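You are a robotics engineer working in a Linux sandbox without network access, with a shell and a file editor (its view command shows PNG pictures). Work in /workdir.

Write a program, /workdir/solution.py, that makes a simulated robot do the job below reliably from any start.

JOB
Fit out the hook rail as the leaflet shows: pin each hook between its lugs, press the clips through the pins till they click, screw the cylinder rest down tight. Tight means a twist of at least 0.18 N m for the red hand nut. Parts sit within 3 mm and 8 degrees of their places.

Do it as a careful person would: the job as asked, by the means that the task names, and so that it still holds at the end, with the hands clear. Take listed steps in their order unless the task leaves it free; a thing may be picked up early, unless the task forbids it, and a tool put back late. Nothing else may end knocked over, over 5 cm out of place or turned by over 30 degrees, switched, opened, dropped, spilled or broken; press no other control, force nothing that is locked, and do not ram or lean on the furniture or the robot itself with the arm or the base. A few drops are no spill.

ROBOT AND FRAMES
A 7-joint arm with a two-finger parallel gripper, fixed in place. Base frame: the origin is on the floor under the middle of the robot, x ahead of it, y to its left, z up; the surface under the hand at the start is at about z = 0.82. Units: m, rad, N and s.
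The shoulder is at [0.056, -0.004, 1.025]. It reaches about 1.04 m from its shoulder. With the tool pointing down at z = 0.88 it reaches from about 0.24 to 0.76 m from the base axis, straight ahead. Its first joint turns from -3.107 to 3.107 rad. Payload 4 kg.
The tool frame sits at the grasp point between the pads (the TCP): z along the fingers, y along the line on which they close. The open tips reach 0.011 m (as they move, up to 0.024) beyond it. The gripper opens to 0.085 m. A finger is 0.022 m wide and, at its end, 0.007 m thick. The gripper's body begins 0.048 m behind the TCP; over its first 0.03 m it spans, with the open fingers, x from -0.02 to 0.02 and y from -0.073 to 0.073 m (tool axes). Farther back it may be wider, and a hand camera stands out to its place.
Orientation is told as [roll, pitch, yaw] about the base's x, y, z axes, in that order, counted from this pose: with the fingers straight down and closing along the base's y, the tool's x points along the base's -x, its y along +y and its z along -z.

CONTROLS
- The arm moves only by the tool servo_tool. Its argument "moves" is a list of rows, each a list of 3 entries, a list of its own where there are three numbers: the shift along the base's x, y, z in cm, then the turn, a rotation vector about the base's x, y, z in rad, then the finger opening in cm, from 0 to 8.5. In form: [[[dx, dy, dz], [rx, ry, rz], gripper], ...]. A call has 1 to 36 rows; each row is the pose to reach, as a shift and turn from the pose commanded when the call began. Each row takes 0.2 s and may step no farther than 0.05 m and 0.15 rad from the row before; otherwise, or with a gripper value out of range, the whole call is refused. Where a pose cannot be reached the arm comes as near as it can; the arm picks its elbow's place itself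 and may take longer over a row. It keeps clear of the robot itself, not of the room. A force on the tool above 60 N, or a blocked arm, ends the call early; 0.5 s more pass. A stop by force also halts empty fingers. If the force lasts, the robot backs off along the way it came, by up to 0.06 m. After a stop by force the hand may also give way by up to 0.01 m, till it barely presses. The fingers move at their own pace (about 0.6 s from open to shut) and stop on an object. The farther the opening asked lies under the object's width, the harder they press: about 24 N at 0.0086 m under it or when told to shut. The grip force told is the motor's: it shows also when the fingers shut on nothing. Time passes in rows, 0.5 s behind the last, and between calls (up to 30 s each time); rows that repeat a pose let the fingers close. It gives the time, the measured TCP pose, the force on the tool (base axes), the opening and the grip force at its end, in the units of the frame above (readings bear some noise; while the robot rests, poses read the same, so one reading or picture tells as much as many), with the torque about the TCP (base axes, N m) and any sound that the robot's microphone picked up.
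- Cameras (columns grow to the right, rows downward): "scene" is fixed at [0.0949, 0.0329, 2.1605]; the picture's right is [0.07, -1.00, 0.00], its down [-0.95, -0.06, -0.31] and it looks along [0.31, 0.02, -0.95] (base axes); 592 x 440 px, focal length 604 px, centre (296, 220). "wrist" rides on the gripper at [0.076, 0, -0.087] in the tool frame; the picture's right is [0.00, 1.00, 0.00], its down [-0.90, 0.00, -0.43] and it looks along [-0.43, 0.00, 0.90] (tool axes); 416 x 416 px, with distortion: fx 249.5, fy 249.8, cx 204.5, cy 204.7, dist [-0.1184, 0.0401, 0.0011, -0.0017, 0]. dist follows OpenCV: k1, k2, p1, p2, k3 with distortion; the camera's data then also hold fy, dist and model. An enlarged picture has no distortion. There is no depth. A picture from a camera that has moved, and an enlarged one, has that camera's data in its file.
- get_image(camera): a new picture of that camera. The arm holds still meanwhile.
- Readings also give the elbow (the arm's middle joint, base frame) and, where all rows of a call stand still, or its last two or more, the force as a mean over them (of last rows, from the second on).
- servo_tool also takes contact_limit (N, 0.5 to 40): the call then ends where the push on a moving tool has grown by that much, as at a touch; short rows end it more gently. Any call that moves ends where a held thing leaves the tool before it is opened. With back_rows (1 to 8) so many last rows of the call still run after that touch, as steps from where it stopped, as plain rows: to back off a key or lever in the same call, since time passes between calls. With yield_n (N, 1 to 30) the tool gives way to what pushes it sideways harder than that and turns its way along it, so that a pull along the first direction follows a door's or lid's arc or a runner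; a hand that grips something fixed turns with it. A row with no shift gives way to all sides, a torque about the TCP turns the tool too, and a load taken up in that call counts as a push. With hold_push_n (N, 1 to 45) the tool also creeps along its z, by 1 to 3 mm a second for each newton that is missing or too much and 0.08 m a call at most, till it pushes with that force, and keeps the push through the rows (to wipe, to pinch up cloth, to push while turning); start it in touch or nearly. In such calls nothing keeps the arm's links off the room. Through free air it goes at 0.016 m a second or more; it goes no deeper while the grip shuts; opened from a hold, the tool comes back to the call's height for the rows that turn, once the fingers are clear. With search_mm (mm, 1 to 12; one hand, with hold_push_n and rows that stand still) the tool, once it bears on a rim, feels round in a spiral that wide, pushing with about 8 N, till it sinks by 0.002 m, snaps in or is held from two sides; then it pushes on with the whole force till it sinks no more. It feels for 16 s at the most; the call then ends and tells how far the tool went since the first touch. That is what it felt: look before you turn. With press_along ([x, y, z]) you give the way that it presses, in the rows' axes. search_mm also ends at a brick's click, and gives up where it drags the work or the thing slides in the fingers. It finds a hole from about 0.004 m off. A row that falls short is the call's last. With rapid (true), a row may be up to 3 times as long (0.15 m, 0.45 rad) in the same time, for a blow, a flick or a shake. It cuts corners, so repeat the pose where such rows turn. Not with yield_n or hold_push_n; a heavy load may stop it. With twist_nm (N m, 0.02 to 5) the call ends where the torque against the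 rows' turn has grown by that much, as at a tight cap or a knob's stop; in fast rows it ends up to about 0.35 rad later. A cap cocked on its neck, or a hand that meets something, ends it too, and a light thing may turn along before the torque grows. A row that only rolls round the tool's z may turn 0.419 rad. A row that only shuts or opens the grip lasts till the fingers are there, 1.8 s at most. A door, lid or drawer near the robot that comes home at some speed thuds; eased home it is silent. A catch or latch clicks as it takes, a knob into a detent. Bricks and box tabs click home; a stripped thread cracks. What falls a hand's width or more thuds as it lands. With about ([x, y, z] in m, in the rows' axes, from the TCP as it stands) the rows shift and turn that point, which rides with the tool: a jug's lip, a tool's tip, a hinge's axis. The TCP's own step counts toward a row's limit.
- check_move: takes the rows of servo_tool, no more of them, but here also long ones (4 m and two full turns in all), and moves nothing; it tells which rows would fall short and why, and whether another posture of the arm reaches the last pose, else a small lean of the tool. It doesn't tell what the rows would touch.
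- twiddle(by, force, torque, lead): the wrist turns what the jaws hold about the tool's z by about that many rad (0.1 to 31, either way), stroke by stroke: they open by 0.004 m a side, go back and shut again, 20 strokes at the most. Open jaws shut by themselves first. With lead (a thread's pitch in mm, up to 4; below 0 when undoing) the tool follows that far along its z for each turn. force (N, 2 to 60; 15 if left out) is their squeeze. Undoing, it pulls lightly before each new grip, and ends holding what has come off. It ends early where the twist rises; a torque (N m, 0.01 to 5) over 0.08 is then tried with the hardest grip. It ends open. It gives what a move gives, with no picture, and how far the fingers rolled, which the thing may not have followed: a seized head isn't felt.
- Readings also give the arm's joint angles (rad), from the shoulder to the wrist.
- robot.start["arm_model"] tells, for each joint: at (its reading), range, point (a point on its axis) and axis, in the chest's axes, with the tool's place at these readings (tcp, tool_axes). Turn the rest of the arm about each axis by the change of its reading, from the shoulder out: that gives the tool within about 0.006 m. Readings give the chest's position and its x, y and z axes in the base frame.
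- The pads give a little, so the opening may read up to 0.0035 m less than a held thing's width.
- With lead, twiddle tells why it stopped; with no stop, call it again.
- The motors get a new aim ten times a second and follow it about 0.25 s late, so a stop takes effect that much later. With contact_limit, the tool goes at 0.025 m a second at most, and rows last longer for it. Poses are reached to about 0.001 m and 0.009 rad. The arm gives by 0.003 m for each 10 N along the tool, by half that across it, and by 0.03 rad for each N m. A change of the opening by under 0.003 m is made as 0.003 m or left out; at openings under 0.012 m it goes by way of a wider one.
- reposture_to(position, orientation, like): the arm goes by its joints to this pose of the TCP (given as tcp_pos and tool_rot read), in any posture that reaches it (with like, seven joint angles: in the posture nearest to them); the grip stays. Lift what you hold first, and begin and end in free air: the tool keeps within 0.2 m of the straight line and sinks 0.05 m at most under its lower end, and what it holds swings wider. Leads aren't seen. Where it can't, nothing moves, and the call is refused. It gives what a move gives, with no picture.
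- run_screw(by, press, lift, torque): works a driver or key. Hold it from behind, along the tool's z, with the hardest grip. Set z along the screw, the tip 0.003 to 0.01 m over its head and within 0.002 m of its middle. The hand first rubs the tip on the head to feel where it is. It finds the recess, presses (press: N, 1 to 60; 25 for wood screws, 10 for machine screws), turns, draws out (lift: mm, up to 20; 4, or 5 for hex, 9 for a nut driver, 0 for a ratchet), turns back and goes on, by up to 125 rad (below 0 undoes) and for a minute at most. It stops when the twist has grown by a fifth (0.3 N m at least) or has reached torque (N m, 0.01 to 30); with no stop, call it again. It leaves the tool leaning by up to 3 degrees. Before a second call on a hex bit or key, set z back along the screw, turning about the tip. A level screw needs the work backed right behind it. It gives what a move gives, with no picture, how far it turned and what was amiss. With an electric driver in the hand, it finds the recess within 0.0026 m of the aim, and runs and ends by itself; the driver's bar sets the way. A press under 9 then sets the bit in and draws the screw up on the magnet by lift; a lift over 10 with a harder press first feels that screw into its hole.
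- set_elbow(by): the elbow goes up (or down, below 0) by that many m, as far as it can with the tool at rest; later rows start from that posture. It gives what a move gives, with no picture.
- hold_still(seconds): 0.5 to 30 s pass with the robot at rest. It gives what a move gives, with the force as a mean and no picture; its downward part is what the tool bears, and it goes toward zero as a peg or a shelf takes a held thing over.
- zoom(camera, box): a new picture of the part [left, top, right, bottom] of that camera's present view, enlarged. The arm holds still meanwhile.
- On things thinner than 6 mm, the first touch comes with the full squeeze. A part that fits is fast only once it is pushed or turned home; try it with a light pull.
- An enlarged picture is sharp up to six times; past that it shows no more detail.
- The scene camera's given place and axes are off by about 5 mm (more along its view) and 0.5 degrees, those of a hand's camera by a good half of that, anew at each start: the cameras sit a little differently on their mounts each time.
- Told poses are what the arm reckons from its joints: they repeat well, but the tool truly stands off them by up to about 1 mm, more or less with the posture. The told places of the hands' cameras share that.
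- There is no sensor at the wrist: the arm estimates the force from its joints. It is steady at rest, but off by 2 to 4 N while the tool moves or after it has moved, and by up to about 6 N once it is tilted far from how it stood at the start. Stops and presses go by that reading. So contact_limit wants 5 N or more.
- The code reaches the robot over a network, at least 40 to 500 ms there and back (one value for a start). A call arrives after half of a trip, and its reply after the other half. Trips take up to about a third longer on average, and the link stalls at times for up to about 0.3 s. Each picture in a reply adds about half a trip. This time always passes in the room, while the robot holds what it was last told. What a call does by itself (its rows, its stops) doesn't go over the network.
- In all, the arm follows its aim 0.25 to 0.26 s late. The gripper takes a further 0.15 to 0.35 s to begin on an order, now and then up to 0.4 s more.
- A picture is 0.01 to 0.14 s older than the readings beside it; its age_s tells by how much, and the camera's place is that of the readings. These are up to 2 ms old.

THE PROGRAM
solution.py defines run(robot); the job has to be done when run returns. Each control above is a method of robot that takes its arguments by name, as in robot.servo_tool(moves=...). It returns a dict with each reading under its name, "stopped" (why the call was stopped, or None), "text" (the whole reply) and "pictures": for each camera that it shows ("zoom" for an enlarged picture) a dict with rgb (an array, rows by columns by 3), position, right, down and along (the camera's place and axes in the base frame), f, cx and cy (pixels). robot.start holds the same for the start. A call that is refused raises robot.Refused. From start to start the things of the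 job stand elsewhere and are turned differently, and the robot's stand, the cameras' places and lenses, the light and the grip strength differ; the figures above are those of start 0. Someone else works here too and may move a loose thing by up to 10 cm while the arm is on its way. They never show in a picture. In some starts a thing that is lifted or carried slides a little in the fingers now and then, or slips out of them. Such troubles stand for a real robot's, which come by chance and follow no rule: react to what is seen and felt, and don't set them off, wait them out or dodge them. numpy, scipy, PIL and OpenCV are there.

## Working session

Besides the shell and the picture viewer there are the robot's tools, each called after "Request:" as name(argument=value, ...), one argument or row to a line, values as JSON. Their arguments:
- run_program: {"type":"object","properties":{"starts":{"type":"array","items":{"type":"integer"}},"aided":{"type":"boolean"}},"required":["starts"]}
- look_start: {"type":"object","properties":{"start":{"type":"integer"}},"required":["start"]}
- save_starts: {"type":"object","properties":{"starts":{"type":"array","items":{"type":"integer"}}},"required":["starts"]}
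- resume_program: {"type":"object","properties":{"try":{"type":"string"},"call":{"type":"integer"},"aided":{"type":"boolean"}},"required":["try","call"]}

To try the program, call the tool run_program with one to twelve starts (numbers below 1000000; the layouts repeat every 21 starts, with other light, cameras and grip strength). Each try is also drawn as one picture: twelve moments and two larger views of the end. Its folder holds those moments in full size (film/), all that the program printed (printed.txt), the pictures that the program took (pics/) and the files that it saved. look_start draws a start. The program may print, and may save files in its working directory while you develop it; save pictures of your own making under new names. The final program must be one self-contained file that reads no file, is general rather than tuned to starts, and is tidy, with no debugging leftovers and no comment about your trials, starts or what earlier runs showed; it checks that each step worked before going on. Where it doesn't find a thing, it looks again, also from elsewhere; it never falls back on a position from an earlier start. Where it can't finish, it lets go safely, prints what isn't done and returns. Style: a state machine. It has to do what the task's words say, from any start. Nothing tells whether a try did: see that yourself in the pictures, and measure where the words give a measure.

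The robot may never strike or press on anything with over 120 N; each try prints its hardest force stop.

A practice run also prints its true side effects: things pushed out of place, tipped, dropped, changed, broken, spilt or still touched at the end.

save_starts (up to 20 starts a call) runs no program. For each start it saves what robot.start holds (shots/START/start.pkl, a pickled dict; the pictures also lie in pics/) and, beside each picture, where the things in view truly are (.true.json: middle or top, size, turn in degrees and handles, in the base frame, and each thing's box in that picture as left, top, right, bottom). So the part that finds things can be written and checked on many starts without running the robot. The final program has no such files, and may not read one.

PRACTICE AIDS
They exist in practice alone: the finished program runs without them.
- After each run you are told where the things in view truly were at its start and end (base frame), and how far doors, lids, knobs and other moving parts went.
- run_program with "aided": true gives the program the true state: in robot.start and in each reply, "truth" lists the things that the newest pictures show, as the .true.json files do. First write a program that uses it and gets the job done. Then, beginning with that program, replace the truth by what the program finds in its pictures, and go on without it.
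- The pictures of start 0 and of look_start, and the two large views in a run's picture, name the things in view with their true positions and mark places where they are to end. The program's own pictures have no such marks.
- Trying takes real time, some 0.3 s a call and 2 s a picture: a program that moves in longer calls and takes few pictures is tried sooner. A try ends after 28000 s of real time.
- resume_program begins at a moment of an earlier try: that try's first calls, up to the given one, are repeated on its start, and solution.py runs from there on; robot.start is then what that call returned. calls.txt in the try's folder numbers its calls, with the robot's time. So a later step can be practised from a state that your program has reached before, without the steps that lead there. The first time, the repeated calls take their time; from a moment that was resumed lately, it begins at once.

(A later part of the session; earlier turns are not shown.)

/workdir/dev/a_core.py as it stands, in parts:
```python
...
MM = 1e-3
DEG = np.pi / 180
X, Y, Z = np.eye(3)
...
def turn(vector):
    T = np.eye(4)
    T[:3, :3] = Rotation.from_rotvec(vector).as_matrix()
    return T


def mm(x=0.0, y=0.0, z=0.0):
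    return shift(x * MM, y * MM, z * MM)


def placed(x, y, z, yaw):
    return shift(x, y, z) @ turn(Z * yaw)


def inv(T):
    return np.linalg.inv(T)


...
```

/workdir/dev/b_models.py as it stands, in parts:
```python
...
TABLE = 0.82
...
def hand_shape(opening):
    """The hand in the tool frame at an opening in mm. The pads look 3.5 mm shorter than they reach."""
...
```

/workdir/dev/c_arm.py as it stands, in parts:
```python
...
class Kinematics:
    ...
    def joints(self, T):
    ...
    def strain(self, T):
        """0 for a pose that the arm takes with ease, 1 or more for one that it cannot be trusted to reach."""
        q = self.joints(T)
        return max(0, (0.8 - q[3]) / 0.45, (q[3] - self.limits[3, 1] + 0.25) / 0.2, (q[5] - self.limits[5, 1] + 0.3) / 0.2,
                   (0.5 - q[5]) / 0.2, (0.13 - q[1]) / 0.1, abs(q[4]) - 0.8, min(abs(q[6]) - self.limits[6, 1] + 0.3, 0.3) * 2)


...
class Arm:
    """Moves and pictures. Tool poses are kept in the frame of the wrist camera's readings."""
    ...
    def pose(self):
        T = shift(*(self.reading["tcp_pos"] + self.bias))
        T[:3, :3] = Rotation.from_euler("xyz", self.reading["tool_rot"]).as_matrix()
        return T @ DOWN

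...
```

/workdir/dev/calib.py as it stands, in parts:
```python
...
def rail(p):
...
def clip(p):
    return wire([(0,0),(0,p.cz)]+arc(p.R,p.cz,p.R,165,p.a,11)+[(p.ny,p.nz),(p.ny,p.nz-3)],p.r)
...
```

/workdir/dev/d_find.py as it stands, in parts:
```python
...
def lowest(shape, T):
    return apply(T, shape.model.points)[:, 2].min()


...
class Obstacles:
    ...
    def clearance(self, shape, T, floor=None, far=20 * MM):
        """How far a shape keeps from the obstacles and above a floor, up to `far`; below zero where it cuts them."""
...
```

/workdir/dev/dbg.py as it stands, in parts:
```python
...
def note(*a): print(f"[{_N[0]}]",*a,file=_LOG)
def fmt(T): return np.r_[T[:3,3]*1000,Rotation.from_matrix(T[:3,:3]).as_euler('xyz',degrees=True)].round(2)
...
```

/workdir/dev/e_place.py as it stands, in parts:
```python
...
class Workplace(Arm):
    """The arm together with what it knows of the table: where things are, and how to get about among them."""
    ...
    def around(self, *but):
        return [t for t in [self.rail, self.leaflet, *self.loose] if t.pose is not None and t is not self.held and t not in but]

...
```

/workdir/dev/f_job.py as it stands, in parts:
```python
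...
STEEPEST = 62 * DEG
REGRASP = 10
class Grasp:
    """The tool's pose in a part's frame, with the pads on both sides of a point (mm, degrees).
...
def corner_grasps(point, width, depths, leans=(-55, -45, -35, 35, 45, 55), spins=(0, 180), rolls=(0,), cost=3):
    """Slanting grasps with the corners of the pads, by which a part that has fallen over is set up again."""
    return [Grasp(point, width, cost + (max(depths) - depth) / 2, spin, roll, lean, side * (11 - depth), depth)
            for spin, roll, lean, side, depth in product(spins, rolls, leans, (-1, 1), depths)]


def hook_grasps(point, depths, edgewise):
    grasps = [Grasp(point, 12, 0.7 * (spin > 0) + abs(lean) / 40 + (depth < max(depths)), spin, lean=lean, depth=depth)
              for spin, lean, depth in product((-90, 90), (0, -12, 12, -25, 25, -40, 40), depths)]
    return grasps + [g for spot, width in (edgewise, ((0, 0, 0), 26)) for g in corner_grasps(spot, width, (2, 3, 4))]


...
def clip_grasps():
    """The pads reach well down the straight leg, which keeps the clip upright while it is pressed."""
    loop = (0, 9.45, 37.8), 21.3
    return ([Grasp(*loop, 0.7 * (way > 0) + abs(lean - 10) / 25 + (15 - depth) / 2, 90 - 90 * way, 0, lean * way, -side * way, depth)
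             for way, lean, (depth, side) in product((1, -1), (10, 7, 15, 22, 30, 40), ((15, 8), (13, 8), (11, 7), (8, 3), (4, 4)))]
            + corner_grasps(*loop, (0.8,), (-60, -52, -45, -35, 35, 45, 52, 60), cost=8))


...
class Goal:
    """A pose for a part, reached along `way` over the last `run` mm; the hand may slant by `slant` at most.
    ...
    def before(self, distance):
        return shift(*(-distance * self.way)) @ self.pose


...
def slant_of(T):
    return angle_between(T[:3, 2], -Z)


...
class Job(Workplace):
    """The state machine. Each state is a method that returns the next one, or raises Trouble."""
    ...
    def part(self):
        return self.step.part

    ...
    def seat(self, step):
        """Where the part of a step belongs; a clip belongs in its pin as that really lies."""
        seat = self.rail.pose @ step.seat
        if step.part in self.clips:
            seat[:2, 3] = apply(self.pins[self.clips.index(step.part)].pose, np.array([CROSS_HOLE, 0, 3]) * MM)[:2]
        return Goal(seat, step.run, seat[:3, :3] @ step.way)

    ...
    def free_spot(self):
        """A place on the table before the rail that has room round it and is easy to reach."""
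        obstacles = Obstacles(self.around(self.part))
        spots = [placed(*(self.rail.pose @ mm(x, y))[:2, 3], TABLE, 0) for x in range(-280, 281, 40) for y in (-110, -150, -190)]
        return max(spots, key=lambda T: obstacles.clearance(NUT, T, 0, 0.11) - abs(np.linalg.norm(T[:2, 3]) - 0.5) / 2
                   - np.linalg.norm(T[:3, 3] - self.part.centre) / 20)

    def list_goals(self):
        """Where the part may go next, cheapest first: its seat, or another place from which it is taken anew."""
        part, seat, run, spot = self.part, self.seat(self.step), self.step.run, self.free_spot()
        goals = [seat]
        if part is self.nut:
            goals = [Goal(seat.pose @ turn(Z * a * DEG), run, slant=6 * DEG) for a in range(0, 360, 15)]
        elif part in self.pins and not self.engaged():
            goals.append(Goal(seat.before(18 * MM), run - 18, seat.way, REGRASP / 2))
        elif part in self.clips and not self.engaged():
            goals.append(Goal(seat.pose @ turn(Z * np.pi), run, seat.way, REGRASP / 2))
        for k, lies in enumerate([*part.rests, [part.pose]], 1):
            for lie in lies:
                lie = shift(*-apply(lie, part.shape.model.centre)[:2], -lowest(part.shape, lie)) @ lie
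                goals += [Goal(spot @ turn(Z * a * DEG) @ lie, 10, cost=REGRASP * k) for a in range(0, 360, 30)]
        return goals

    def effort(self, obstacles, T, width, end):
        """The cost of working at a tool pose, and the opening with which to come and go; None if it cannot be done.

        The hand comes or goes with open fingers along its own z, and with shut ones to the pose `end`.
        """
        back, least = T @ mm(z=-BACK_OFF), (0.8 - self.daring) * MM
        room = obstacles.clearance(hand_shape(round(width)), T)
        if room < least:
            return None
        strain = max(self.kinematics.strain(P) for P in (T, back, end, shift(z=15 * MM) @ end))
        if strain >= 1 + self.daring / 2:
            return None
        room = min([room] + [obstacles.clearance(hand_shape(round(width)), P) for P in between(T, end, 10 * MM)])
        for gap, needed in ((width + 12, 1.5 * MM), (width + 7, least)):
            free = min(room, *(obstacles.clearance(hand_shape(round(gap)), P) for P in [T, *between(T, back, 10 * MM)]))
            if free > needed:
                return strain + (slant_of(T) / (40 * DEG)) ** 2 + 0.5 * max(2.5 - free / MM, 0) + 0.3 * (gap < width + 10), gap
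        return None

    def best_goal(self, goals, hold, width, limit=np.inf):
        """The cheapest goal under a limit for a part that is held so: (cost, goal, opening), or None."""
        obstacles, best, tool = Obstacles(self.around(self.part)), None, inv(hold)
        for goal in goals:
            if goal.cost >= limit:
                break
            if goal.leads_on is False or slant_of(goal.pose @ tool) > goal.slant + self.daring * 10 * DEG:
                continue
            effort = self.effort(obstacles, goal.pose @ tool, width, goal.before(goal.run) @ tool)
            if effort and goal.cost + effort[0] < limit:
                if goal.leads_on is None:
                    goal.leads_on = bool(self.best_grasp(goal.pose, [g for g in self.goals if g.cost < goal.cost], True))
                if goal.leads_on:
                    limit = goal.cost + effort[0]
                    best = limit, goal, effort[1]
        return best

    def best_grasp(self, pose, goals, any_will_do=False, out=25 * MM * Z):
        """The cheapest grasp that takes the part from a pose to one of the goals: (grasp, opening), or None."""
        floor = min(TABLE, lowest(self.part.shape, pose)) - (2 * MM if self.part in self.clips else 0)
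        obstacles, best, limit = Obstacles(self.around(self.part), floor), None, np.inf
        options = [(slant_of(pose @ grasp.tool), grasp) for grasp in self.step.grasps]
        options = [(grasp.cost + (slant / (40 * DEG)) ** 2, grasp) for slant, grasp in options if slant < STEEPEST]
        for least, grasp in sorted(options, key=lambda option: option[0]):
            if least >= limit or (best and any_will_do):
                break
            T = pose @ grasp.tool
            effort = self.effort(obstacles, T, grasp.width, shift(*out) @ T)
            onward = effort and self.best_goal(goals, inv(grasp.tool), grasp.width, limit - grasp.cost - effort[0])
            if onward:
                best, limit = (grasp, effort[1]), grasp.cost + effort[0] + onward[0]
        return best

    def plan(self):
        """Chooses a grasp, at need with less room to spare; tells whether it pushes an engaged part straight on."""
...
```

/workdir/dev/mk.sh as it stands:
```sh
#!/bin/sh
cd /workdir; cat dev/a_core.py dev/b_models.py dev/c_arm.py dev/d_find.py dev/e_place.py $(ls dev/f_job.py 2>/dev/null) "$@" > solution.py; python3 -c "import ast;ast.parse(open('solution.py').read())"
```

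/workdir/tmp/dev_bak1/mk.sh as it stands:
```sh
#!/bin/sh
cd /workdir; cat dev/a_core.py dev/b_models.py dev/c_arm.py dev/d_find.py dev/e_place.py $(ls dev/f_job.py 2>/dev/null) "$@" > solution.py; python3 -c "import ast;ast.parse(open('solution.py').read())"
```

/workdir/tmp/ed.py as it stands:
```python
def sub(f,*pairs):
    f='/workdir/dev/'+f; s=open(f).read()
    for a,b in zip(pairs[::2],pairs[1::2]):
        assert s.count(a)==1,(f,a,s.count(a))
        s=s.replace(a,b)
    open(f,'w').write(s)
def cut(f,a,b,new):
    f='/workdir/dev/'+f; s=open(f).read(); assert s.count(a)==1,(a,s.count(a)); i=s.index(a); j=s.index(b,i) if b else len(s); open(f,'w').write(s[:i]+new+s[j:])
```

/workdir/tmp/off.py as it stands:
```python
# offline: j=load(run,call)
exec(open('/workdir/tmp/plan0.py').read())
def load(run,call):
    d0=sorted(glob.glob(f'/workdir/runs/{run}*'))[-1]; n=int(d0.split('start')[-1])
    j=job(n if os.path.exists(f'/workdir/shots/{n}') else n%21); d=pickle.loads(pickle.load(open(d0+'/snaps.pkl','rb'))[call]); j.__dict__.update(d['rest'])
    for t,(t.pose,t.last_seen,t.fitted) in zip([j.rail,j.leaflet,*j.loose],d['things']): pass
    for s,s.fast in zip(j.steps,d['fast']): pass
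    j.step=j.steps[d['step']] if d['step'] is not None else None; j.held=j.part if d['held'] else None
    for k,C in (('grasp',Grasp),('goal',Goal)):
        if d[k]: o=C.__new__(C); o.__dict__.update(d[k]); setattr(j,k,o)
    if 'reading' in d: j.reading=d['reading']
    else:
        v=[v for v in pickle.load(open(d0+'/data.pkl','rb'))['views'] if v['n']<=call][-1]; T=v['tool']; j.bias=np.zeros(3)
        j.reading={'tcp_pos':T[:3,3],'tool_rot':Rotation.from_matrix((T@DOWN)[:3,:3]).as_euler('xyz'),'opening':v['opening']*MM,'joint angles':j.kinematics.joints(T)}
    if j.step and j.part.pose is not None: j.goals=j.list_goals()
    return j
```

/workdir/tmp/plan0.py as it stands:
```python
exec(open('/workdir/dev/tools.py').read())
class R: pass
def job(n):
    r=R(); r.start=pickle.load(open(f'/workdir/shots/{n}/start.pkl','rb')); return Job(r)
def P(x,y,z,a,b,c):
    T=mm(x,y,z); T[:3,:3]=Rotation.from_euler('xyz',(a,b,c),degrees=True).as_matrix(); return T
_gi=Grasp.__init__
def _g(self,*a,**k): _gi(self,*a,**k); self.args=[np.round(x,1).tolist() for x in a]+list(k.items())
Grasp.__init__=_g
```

```bash
cd /workdir; cat > tmp/t.py <<'EOF'
exec(open('/workdir/tmp/off.py').read())
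for run in ('027_start8','027_start4'):
  S=pickle.load(open(sorted(glob.glob(f'/workdir/runs/{run}*'))[-1]+'/snaps.pkl','rb')); c=sorted(S)[1]
  for st in (2,5):
    j=load(run,c); j.step=j.steps[st]
    for s in j.steps[:st]: s.part.pose=j.rail.pose@s.seat; s.part.fitted=True
    p=j.part; goals=j.list_goals()[:2]; ob=Obstacles(j.around(p)); print(run,p.name,fmt(goals[0].pose))
    spot=j.free_spot()
    for g in j.step.grasps:
        if g.cost<8: continue
        n=0
        for lie in p.lies:
            for a in range(0,360,30):
                T=spot@turn(Z*a*DEG)@lie@g.tool
                n+= slant_of(T)<STEEPEST and bool(j.effort(Obstacles(j.around(p),TABLE-.002),T,g.width,mm(z=25)@T))
        if n: print('  ',g.args[3:7],'picks',n,[(round(float(j.kinematics.strain(G.pose@g.tool)),1),round(float(ob.clearance(hand_shape(28),G.pose@g.tool)/MM),1)) for G in goals], j.kinematics.joints(goals[0].pose@g.tool)[3:], j.kinematics.joints(goals[1].pose@g.tool)[3:])
EOF
python3 tmp/t.py
```

```text
027_start8 left clip [ 703.61 -178.01  886.22   -0.02    0.09 -134.86]
   [0, 0, -60, 10.2] picks 10 [(2.8, -4.2), (0.4, -15.6)] [0.   0.91 2.29 1.15] [ 1.36 -1.19  1.2  -0.96]
   [0, 0, -52, 10.2] picks 10 [(2.5, -3.2), (0.2, 4.0)] [0.   0.79 2.25 1.11] [ 1.33 -1.05  1.13 -1.12]
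   [0, 0, -45, 10.2] picks 7 [(2.3, -2.7), (0.1, 6.2)] [0.   0.68 2.21 1.08] [ 1.28 -0.9   1.1  -1.27]
   [0, 0, -35, 10.2] picks 4 [(2.0, -10.2), (0.0, 10.2)] [0.   0.53 2.15 1.05] [ 1.2  -0.68  1.1  -1.5 ]
   [0, 0, 45, -10.2] picks 3 [(0.1, 6.2), (2.4, -3.1)] [ 1.19 -0.88  1.13  1.83] [ 0.    0.67  2.22 -2.08]
   [0, 0, 52, -10.2] picks 5 [(0.2, 4.4), (2.6, -3.2)] [ 1.24 -1.03  1.16  1.98] [ 0.    0.78  2.26 -2.05]
   [0, 0, 60, -10.2] picks 9 [(0.4, 2.8), (2.8, -4.2)] [ 1.27 -1.17  1.22  2.13] [ 0.    0.91  2.31 -2.  ]
   [180, 0, -60, 10.2] picks 10 [(0.4, -15.6), (2.8, -4.2)] [ 1.27 -1.17  1.22 -1.01] [0.   0.91 2.31 1.14]
   [180, 0, -52, 10.2] picks 9 [(0.2, 4.0), (2.6, -3.2)] [ 1.24 -1.03  1.16 -1.16] [0.   0.78 2.26 1.09]
   [180, 0, -45, 10.2] picks 7 [(0.1, 6.2), (2.4, -3.1)] [ 1.19 -0.88  1.13 -1.31] [0.   0.67 2.22 1.06]
   [180, 0, -35, 10.2] picks 5 [(0.0, 10.2), (2.1, -9.3)] [ 1.11 -0.67  1.14 -1.52] [0.   0.53 2.16 1.03]
   [180, 0, 45, -10.2] picks 3 [(2.3, -2.7), (0.1, 6.2)] [ 0.    0.68  2.21 -2.06] [ 1.28 -0.9   1.1   1.87]
   [180, 0, 52, -10.2] picks 6 [(2.5, -3.2), (0.2, 4.4)] [ 0.    0.79  2.25 -2.03] [ 1.33 -1.05  1.13  2.02]
   [180, 0, 60, -10.2] picks 9 [(2.8, -4.2), (0.4, 2.8)] [ 0.    0.91  2.29 -1.99] [ 1.36 -1.19  1.2   2.18]
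027_start8 right clip [ 582.7  -299.5   885.95    0.02   -0.09   45.14]
   [0, 0, -60, 10.2] picks 10 [(0.2, -4.2), (2.1, -42.8)] [ 1.3  -1.02  1.42 -0.89] [0.   0.98 2.17 1.28]
   [0, 0, -52, 10.2] picks 9 [(0.1, -4.9), (2.0, -25.9)] [ 1.3  -0.92  1.35 -0.99] [0.   0.86 2.14 1.26]
   [0, 0, -45, 10.2] picks 7 [(0.0, -5.3), (1.2, -4.9)] [ 1.29 -0.82  1.29 -1.09] [0.3  0.69 1.98 1.12]
   [0, 0, -35, 10.2] picks 5 [(0.0, -5.3), (0.6, 3.9)] [ 1.26 -0.65  1.24 -1.25] [0.51 0.53 1.83 1.08]
   [0, 0, 45, -10.2] picks 3 [(0.8, 6.2), (0.0, -11.9)] [ 0.51  0.66  1.9  -2.11] [ 1.2  -0.81  1.32  2.02]
   [0, 0, 52, -10.2] picks 5 [(1.3, 4.4), (0.1, -8.8)] [ 0.38  0.76  2.   -2.07] [ 1.21 -0.91  1.37  2.11]
   [0, 0, 60, -10.2] picks 8 [(2.0, -5.4), (0.2, -5.2)] [ 0.15  0.93  2.13 -1.96] [ 1.21 -1.02  1.44  2.2 ]
   [180, 0, -60, 10.2] picks 10 [(2.0, -46.7), (0.2, -5.2)] [0.15 0.93 2.13 1.18] [ 1.21 -1.02  1.44 -0.94]
   [180, 0, -52, 10.2] picks 8 [(1.3, -25.9), (0.1, -8.8)] [0.38 0.76 2.   1.07] [ 1.21 -0.91  1.37 -1.03]
   [180, 0, -45, 10.2] picks 6 [(0.8, -4.9), (0.0, -11.9)] [0.51 0.66 1.9  1.03] [ 1.2  -0.81  1.32 -1.13]
   [180, 0, -35, 10.2] picks 5 [(0.3, 3.9), (0.0, -14.4)] [0.66 0.52 1.76 1.02] [ 1.18 -0.64  1.27 -1.28]
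   [180, 0, 45, -10.2] picks 3 [(0.0, -5.3), (1.2, 6.2)] [ 1.29 -0.82  1.29  2.05] [ 0.3   0.69  1.98 -2.02]
   [180, 0, 52, -10.2] picks 6 [(0.1, -4.9), (2.0, 4.4)] [ 1.3  -0.92  1.35  2.15] [ 0.    0.86  2.14 -1.88]
   [180, 0, 60, -10.2] picks 9 [(0.2, -4.2), (2.1, -5.4)] [ 1.3  -1.02  1.42  2.25] [ 0.    0.98  2.17 -1.86]
027_start4 left clip [674.52  20.3  886.61   0.01  -0.09 -90.09]
   [0, 0, -60, 10.2] picks 10 [(0.4, -7.9), (0.1, -15.6)] [0.6  0.92 1.83 1.09] [ 0.9  -0.92  1.68 -0.99]
   [0, 0, -52, 10.2] picks 7 [(0.3, -3.2), (0.0, 4.0)] [0.66 0.81 1.75 1.1 ] [ 0.93 -0.82  1.61 -1.03]
   [0, 0, -45, 10.2] picks 6 [(0.2, -2.7), (0.0, 6.2)] [0.7  0.71 1.69 1.12] [ 0.96 -0.73  1.55 -1.08]
   [0, 0, -35, 10.2] picks 6 [(0.1, -10.1), (0.0, 10.2)] [0.76 0.57 1.61 1.18] [ 0.98 -0.59  1.47 -1.17]
   [0, 0, 45, -10.2] picks 5 [(0.0, 6.2), (0.0, -3.1)] [ 0.85 -0.73  1.59  2.01] [ 0.83  0.71  1.65 -2.07]
   [0, 0, 52, -10.2] picks 6 [(0.0, 4.4), (0.0, -3.2)] [ 0.82 -0.83  1.64  2.06] [ 0.79  0.8   1.71 -2.1 ]
   [0, 0, 60, -10.2] picks 9 [(0.1, 2.8), (0.2, -4.2)] [ 0.79 -0.93  1.71  2.09] [ 0.74  0.9   1.79 -2.12]
   [180, 0, -60, 10.2] picks 10 [(0.1, -15.6), (0.2, -7.9)] [ 0.79 -0.93  1.71 -1.05] [0.74 0.9  1.79 1.02]
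   [180, 0, -52, 10.2] picks 7 [(0.0, 4.0), (0.0, -3.2)] [ 0.82 -0.83  1.64 -1.09] [0.79 0.8  1.71 1.04]
   [180, 0, -45, 10.2] picks 6 [(0.0, 6.2), (0.0, -3.1)] [ 0.85 -0.73  1.59 -1.13] [0.83 0.71 1.65 1.07]
   [180, 0, -35, 10.2] picks 6 [(0.0, 10.2), (0.0, -9.2)] [ 0.87 -0.59  1.52 -1.21] [0.88 0.57 1.56 1.13]
   [180, 0, 45, -10.2] picks 5 [(0.2, -2.7), (0.0, 6.2)] [ 0.7   0.71  1.69 -2.02] [ 0.96 -0.73  1.55  2.06]
   [180, 0, 52, -10.2] picks 7 [(0.3, -3.2), (0.0, 4.4)] [ 0.66  0.81  1.75 -2.04] [ 0.93 -0.82  1.61  2.11]
   [180, 0, 60, -10.2] picks 8 [(0.4, -4.2), (0.1, 2.8)] [ 0.6   0.92  1.83 -2.05] [ 0.9  -0.92  1.68  2.15]
027_start4 right clip [ 674.25 -151.1   886.87   -0.01    0.09   89.91]
   [0, 0, -60, 10.2] picks 10 [(2.0, -4.2), (0.2, -42.9)] [ 0.   -0.99  2.15 -1.3 ] [1.02 1.01 1.51 1.02]
   [0, 0, -52, 10.2] picks 7 [(1.9, -4.9), (0.1, -25.9)] [ 0.   -0.87  2.12 -1.28] [1.02 0.89 1.45 1.1 ]
   [0, 0, -45, 10.2] picks 6 [(1.2, -5.2), (0.0, -5.0)] [ 0.26 -0.71  1.98 -1.17] [1.02 0.79 1.4  1.18]
   [0, 0, -35, 10.2] picks 6 [(0.7, -5.2), (0.0, 3.9)] [ 0.47 -0.54  1.83 -1.12] [1.   0.63 1.36 1.31]
   [0, 0, 45, -10.2] picks 5 [(0.0, 6.2), (1.8, -11.9)] [ 1.12  0.79  1.37 -2.  ] [ 0.   -0.76  2.08  1.86]
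   [0, 0, 52, -10.2] picks 6 [(0.1, 4.4), (1.8, -8.8)] [ 1.12  0.9   1.42 -2.08] [ 0.   -0.87  2.11  1.85]
   [0, 0, 60, -10.2] picks 9 [(0.2, -5.4), (2.0, -5.2)] [ 1.12  1.01  1.48 -2.17] [ 0.   -0.99  2.13  1.84]
   [180, 0, -60, 10.2] picks 10 [(0.2, -46.6), (2.0, -5.2)] [1.12 1.01 1.48 0.97] [ 0.   -0.99  2.13 -1.31]
   [180, 0, -52, 10.2] picks 7 [(0.1, -25.9), (1.8, -8.8)] [1.12 0.9  1.42 1.06] [ 0.   -0.87  2.11 -1.29]
   [180, 0, -45, 10.2] picks 6 [(0.0, -5.0), (1.8, -11.9)] [1.12 0.79 1.37 1.14] [ 0.   -0.76  2.08 -1.28]
   [180, 0, -35, 10.2] picks 6 [(0.0, 3.9), (1.3, -14.5)] [1.1  0.63 1.32 1.28] [ 0.21 -0.57  1.94 -1.21]
   [180, 0, 45, -10.2] picks 5 [(1.2, -5.2), (0.0, 6.2)] [ 0.26 -0.71  1.98  1.98] [ 1.02  0.79  1.4  -1.96]
   [180, 0, 52, -10.2] picks 7 [(1.9, -4.9), (0.1, 4.4)] [ 0.   -0.87  2.12  1.86] [ 1.02  0.89  1.45 -2.04]
   [180, 0, 60, -10.2] picks 9 [(2.0, -4.2), (0.2, -5.4)] [ 0.   -0.99  2.15  1.84] [ 1.02  1.01  1.51 -2.12]
```

```bash
cd /workdir; cat > tmp/e.py <<'EOF'
exec(open('/workdir/tmp/ed.py').read())
sub('f_job.py','''    return grasps + [g for spot, width in (edgewise, ((0, 0, 0), 26)) for g in corner_grasps(spot, width, (2, 3, 4))]
''','''    for spot in (edgewise, ((0, 0, 0), 26)):
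        grasps += corner_grasps(*spot, (2, 3, 4)) + flat_grasps(*spot, 4.5)
    return grasps
''','''def hook_grasps(''','''def flat_grasps(point, width, depth):
    """Grasps from above on a part that lies on its side, by which it is turned round or brought nearer."""
    return [Grasp(point, width, 3 + abs(lean) / 10, spin, 0, side * 90 + lean, 0, depth - 11 * np.sin(abs(lean) * DEG))
            for spin, side, lean in product((0, 180), (-1, 1), (0, -12, 12) if depth > 3 else (0,))]


def hook_grasps(''','''            + corner_grasps(*loop, (0.8,), (-60, -52, -45, -35, 35, 45, 52, 60), cost=8))''',
'''            + corner_grasps(*loop, (0.8,), (-75, -60, -52, -45, -35, 35, 45, 52, 60, 75), cost=8) + flat_grasps(*loop, 1))''',
'''            goals.append(Goal(seat.pose @ turn(Z * np.pi), run, seat.way, REGRASP / 2))
''','''            goals += [Goal(seat.pose @ turn(Z * a * DEG), run, seat.way, REGRASP / 2) for a in (-20, 20, 160, 180, 200)]
            slots = [part.holder.pose @ home for home in part.homes] if part.holder.pose is not None else []
            goals += [Goal(T, run, cost=REGRASP - 1) for T in slots
                      if all(np.linalg.norm(clip.pose[:3, 3] - T[:3, 3]) > 20 * MM for clip in self.clips if clip.pose is not None)]
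''','''        obstacles, best, tool = Obstacles(self.around(self.part)), None, inv(hold)
''','''        obstacles, best, tool = self.obstacles(), None, inv(hold)
''','''        floor = min(TABLE, lowest(self.part.shape, pose)) - (2 * MM if self.part in self.clips else 0)
        obstacles, best, limit = Obstacles(self.around(self.part), floor), None, np.inf
''','''        obstacles, best, limit = self.obstacles(lowest(self.part.shape, pose)), None, np.inf
''','''    def effort(self''','''    def obstacles(self, level=TABLE):
        """What the hand must keep clear of at a part on some level; at a thin clip the pads may touch the table."""
        return Obstacles(self.around(self.part), min(level, TABLE) - (2 * MM if self.part in self.clips else 0))

    def effort(self''')
s=open('/workdir/dev/f_job.py').read().replace('on_rail','is_fit'); open('/workdir/dev/f_job.py','w').write(s.replace('is_fit','snug'))
EOF
python3 tmp/e.py; cat > tmp/feas.py <<'EOF'
exec(open('/workdir/tmp/off.py').read())
rng=np.random.default_rng(0)
for run in sys.argv[2:]:
    S=pickle.load(open(sorted(glob.glob(f'/workdir/runs/{run}*'))[-1]+'/snaps.pkl','rb')); c=sorted(S)[1]
    for st in map(int,sys.argv[1]):
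        j=load(run,c); j.step=j.steps[st]
        for s in j.steps[:st]: s.part.pose=j.rail.pose@s.seat; s.part.fitted=True
        p=j.part; res=[]
        for li,lie in enumerate(p.lies):
            out=''
            for n in range(6):
                while True:
                    T=placed(*(j.rail.pose@mm(rng.uniform(-250,250),rng.uniform(-200,-30)))[:2,3],TABLE,rng.uniform(0,6.28))@lie
                    if Obstacles(j.around(p),0).clearance(p.shape,T)>0.012: break
                p.pose=T; t=time.time()
                try:
                    j.plan(); g=j.best_goal(j.goals,inv(j.grasp.tool),j.grasp.width); out+=f'{g[1].cost:.0f}'+('!' if j.daring else '')+(f'({time.time()-t:.0f}s)' if time.time()-t>4 else '')+' '
                except Trouble: out+=f'X({np.linalg.norm(T[:2,3]):.2f}) '
            res.append(out)
        print(run[-7:],p.name,' | '.join(res),flush=True)
EOF
nproc; timeout 560 python3 tmp/feas.py 0235 027_start8 027_start1 027_start4 027_start2
```

```text
2
_start8 cylinder hook 0 0 0 0 0 0  | X(0.65) 10 10 20 10 10  | 20 20 0 20 X(0.65) 0 
_start8 left clip X(0.62) X(0.67) 10 10 X(0.66) 10  | 10 0 0 X(0.58) X(0.67) 10 
_start8 hose hook 0 0 0 0 0 0  | 20 0 X(0.62) 10 X(0.66) 0  | 0 0 0 20 0 20 
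_start8 right clip 10 X(0.55) X(0.62) 10 10 X(0.65)  | 0 10 10 10 0 X(0.56) 
_start1 cylinder hook 0 0 0 0 0 0  | 10 10 20 20 20 10  | 20 20 20 20 20 0 
_start1 left clip 10 X(0.49) X(0.53) 10 10 10  | 10 0 0 0 10 X(0.54) 
_start1 hose hook 0 0 0 0 0 0  | 0 0 20! 20 20 20  | 20 20 X(0.55) 20 20! 20 
_start1 right clip X(0.53) 10 10 10 X(0.56) X(0.49)  | 10 10 10 10 X(0.57) X(0.57) 
_start4 cylinder hook 0 0 0 0 0 0  | 0 0 0 0 0 0  | 20 X(0.62) 0 0 20 0 
_start4 left clip 10 10 10 10 10 X(0.61)  | 10 0 10 0 0 10 
_start4 hose hook 0 0 0 0 0 0  | 0 0 0 X(0.61) 20 20  | 10 10 20 X(0.66) 10 10 
_start4 right clip 10 10 10 10 X(0.61) 10  | 0 0 0 0 10 0 
_start2 cylinder hook 0 0 0 0 0 0  | 20 0 0 10 0 0  | X(0.50) 0 20 0 20 20 
_start2 left clip X(0.51) X(0.51) 10 10 10 10  | 0 10 10 0 10 10 
_start2 hose hook 0 0 0 0 0 X(0.53)  | 0 0 20 0 20 0  | 0 0 0 20 20 20 
_start2 right clip 10 10 10 X(0.51) 10 X(0.47)  | 0 X(0.54) 10 10 0 10 
```

```bash
cd /workdir; cat > dev/drop.py <<'EOF'

# ======== dev only: every part is dropped once on its way
_RNG=[None]; _DONE=set(); _COUNT=[None]
_cl2=Arm.call
def _c3(self,name,**k):
    if _RNG[0] is None: _RNG[0]=np.random.default_rng(int(abs(self.reading['tcp_pos'][0])*1e5)+SEED)
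    held=getattr(self,'held',None)
    if name=='servo_tool' and held is not None and held.name not in _DONE and any(w in held.name for w in WHICH):
        callers=[sys._getframe(i).f_code.co_name for i in range(1,7)]
        if 'travel' in callers or 'creep' in callers and 'pick' in callers:
            if _COUNT[0] is None: _COUNT[0]=int(_RNG[0].integers(5,45))
            rows=k['moves']; n=_COUNT[0]
            last='travel' in callers and np.linalg.norm((self.pose@self.hold)[:3,3]+np.array(rows[-1][0])/100-self.goal.before(self.goal.run)[:3,3])<0.015
            if n<len(rows) or last:
                n=min(n,len(rows)-1); w=self.opening/10+0.7
                k['moves']=rows[:n]+[[r[0],r[1],w] for r in (rows[n:]+rows[-1:]*5)[:5]]
                _DONE.add(held.name); _COUNT[0]=None
                _cl2(self,name,**k); note('  DROPPED',held.name,'at',fmt(self.pose)[:3],self.reading.get('heard'))
                _cl2(self,'servo_tool',moves=[[[0,0,0],[0,0,0],0]]*4); self.owed=np.zeros(3)
                return 'the held thing left the tool'
            _COUNT[0]-=len(rows)
    return _cl2(self,name,**k)
Arm.call=_c3
# go on with the next step when one is given up
_fin=Job.finish
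def _fin2(self):
    if self.step and not self.part.fitted:
        note('  GIVEN UP',self.part.name); print('given up',self.part.name); k=self.steps.index(self.step)
        for s in self.steps[k:3 if k<3 else 6 if k<6 else 8]:
            s.part.fitted=True
        return self.choose
    return _fin(self)
Job.finish=_fin2
_lo=Workplace.locate
def _lo2(self,thing):
    st=self.stations; self.stations=lambda: sorted(st(),key=lambda s:np.linalg.norm(s-(thing.last_seen if thing.last_seen is not None else s)))[:3] if thing.name in _DONE else st()
    try: return _lo(self,thing)
    finally: del self.stations
Workplace.locate=_lo2
_rec=Job.recover
def _rec2(self):
    r=_rec(self)
    return self.finish if self.setbacks>2 and not self.held else r
Job.recover=_rec2
EOF
echo "SEED=1; WHICH=['hook','pin','clip','rest','nut']" > tmp/cfg.py; dev/mk.sh dev/dbg.py dev/drop.py tmp/cfg.py
```

```text
(no output)
```

Request:
run_program(
  starts=[0,7,9,10],
  aided=true,
)

```text
start 0: the program ran to its end; ended at 1245 s after 544 calls; force stops 0; side effects: none; picture: runs/030_start0/film.png
truly, at the start (base frame, m): cylinder hook middle [0.533, 0.349, 0.873], turned -122.0 degrees; clevis pin middle [0.609, -0.145, 0.845], turned 5.0 degrees; hose hook middle [0.569, 0.404, 0.865], turned -122.0 degrees; clevis pin middle [0.614, -0.2, 0.845], turned 5.0 degrees; cylinder rest middle [0.454, 0.074, 0.828], turned 58.0 degrees; hitch clip middle [0.605, -0.256, 0.852], turned -85.0 degrees; hitch clip middle [0.661, -0.251, 0.852], turned -85.0 degrees; red hand nut middle [0.466, -0.159, 0.83], turned -23.0 degrees; pin block middle [0.618, -0.199, 0.832], turned -85.0 degrees; leaflet middle [0.816, -0.02, 0.953], turned -84.0 degrees
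truly, at the end (base frame, m): cylinder hook middle [0.616, 0.189, 0.931], turned -90.0 degrees; clevis pin middle [0.625, 0.186, 0.901], turned -89.0 degrees; hose hook middle [0.584, 0.083, 0.826], turned -151.0 degrees; clevis pin middle [0.614, -0.2, 0.845], turned 5.0 degrees; cylinder rest middle [0.552, 0.075, 0.837], turned -76.0 degrees; hitch clip middle [0.636, 0.172, 0.91], turned -90.0 degrees; hitch clip middle [0.661, -0.251, 0.852], turned -85.0 degrees; red hand nut middle [0.466, -0.159, 0.83], turned -23.0 degrees; leaflet middle [0.816, -0.02, 0.953], turned -84.0 degrees; pin block middle [0.618, -0.199, 0.832], turned -85.0 degrees; hook block middle [0.558, 0.372, 0.829], turned -122.0 degrees
Trouble: the arm stopped (the held thing left the tool).
Trouble: the arm stopped (the held thing left the tool).
Trouble: the arm stopped (the held thing left the tool).
Trouble: the arm stopped (the held thing left the tool).
Trouble: the hose hook was not found.
Trouble: the hose hook was not found.
given up hose hook
Trouble: the arm stopped (the held thing left the tool).
Trouble: the cylinder rest was not found.
Trouble: the cylinder rest was not found.
given up cylinder rest
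The hook rail is fitted out.

start 7: the program ran to its end; ended at 828 s after 411 calls; force stops 0; side effects: none; picture: runs/030_start7/film.png
truly, at the start (base frame, m): cylinder hook middle [0.223, 0.61, 0.873], turned -12.0 degrees; clevis pin middle [0.543, 0.293, 0.828], turned 6.0 degrees; hose hook middle [0.159, 0.625, 0.865], turned -12.0 degrees; clevis pin middle [0.612, 0.213, 0.845], turned 43.0 degrees; cylinder rest middle [0.187, 0.411, 0.828], turned -29.0 degrees; hitch clip middle [0.64, 0.164, 0.852], turned -47.0 degrees; hitch clip middle [0.681, 0.203, 0.852], turned -47.0 degrees; red hand nut middle [0.322, 0.342, 0.83], turned -24.0 degrees
truly, at the end (base frame, m): cylinder hook middle [0.153, 0.407, 0.838], turned 111.0 degrees; clevis pin middle [0.543, 0.293, 0.828], turned 6.0 degrees; hose hook middle [0.306, 0.265, 0.826], turned 76.0 degrees; clevis pin middle [0.612, 0.213, 0.845], turned 43.0 degrees; cylinder rest middle [0.187, 0.411, 0.828], turned -30.0 degrees; hitch clip middle [0.64, 0.164, 0.852], turned -47.0 degrees; hitch clip middle [0.681, 0.203, 0.852], turned -47.0 degrees; red hand nut middle [0.322, 0.342, 0.83], turned -24.0 degrees; leaflet middle [0.464, 0.632, 0.953], turned -49.0 degrees; hook block middle [0.193, 0.626, 0.829], turned -12.0 degrees; pin block middle [0.615, 0.216, 0.832], turned -47.0 degrees
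Trouble: the arm stopped (the held thing left the tool).
Trouble: the cylinder hook was not found.
Trouble: the cylinder hook was not found.
given up cylinder hook
Trouble: the arm stopped (the held thing left the tool).
Trouble: the hose hook was not found.
Trouble: the hose hook was not found.
given up hose hook
Trouble: the fingers met something on their way to the cylinder rest.
Trouble: the fingers met something on their way to the cylinder rest.
Trouble: the fingers met something on their way to the cylinder rest.
given up cylinder rest
The hook rail is fitted out.

start 9: the program ran to its end; ended at 1185 s after 564 calls; force stops 0; side effects: none; picture: runs/030_start9/film.png
truly, at the start (base frame, m): cylinder hook middle [0.17, 0.59, 0.873], turned -33.0 degrees; clevis pin middle [0.522, 0.252, 0.828], turned 179.0 degrees; hose hook middle [0.116, 0.628, 0.865], turned -33.0 degrees; clevis pin middle [0.612, 0.177, 0.845], turned 35.0 degrees; cylinder rest middle [0.194, 0.384, 0.828], turned 97.0 degrees; hitch clip middle [0.632, 0.124, 0.852], turned -55.0 degrees; hitch clip middle [0.678, 0.156, 0.852], turned -55.0 degrees; red hand nut middle [0.368, 0.346, 0.83], turned -119.0 degrees; pin block middle [0.615, 0.18, 0.832], turned -55.0 degrees
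truly, at the end (base frame, m): cylinder hook middle [0.302, 0.499, 0.931], turned -45.0 degrees; clevis pin middle [0.522, 0.252, 0.828], turned 179.0 degrees; hose hook middle [0.106, 0.616, 0.838], turned -34.0 degrees; clevis pin middle [0.311, 0.503, 0.901], turned -45.0 degrees; cylinder rest middle [0.371, 0.419, 0.894], turned -44.0 degrees; hitch clip middle [0.393, 0.537, 0.842], turned -45.0 degrees; hitch clip middle [0.679, 0.156, 0.852], turned -55.0 degrees; red hand nut middle [0.385, 0.338, 0.833], turned -132.0 degrees; leaflet middle [0.446, 0.624, 0.953], turned -43.0 degrees; hook block middle [0.147, 0.617, 0.829], turned -34.0 degrees
Trouble: the arm stopped (the held thing left the tool).
Trouble: the arm stopped (stopped in row 4: the held thing left the tool).
Trouble: the cylinder hook is no longer where it was.
Trouble: the arm stopped (stopped in row 6: the held thing left the tool).
Trouble: the arm stopped (the held thing left the tool).
Trouble: the arm stopped (the held thing left the tool).
Trouble: the left clip was not found.
Trouble: the left clip was not found.
given up left clip
Trouble: the arm stopped (the held thing left the tool).
Trouble: there is no place from which to look at the hose hook.
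Trouble: there is no place from which to look at the hose hook.
given up hose hook
Trouble: the arm stopped (the held thing left the tool).
Trouble: there is no way to take the hand nut.
Trouble: there is no way to take the hand nut.
Trouble: there is no way to take the hand nut.
given up hand nut
The hook rail is fitted out.

start 10: the program ran to its end; ended at 889 s after 457 calls; force stops 0; side effects: none; picture: runs/030_start10/film.png
truly, at the start (base frame, m): cylinder hook middle [0.52, 0.368, 0.873], turned -111.0 degrees; clevis pin middle [0.521, -0.094, 0.828], turned 165.0 degrees; hose hook middle [0.545, 0.429, 0.865], turned -111.0 degrees; clevis pin middle [0.5, -0.215, 0.845], turned 0.0 degrees; cylinder rest middle [0.368, 0.174, 0.828], turned 167.0 degrees; hitch clip middle [0.487, -0.27, 0.852], turned -90.0 degrees; hitch clip middle [0.543, -0.27, 0.852], turned -90.0 degrees; red hand nut middle [0.629, -0.242, 0.83], turned -112.0 degrees; pin block middle [0.504, -0.215, 0.832], turned -90.0 degrees
truly, at the end (base frame, m): cylinder hook middle [0.565, 0.191, 0.931], turned -91.0 degrees; clevis pin middle [0.521, -0.094, 0.828], turned 165.0 degrees; hose hook middle [0.567, -0.019, 0.923], turned -90.0 degrees; clevis pin middle [0.499, -0.182, 0.835], turned -2.0 degrees; cylinder rest middle [0.559, 0.085, 0.894], turned -89.0 degrees; hitch clip middle [0.487, -0.27, 0.852], turned -90.0 degrees; hitch clip middle [0.542, -0.27, 0.852], turned -90.0 degrees; red hand nut middle [0.561, 0.072, 0.903], turned -90.0 degrees; leaflet middle [0.777, 0.068, 0.953], turned -81.0 degrees; pin block middle [0.504, -0.215, 0.832], turned -90.0 degrees; hook block middle [0.54, 0.396, 0.829], turned -111.0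 degrees
Trouble: the arm stopped (the held thing left the tool).
Trouble: the arm stopped (the held thing left the tool).
Trouble: there is no way to take the left pin.
Trouble: there is no way to take the left pin.
given up left pin
Trouble: the arm stopped (the held thing left the tool).
Trouble: there is no way to take the right pin.
Trouble: there is no way to take the right pin.
Trouble: there is no way to take the right pin.
given up right pin
Trouble: the arm stopped (the held thing left the tool).
Trouble: the cylinder rest is no longer where it was.
Trouble: the arm stopped (the held thing left the tool).
Trouble: the hand nut was not found.
Trouble: the hand nut was not found.
given up hand nut
The hook rail is fitted out.
```

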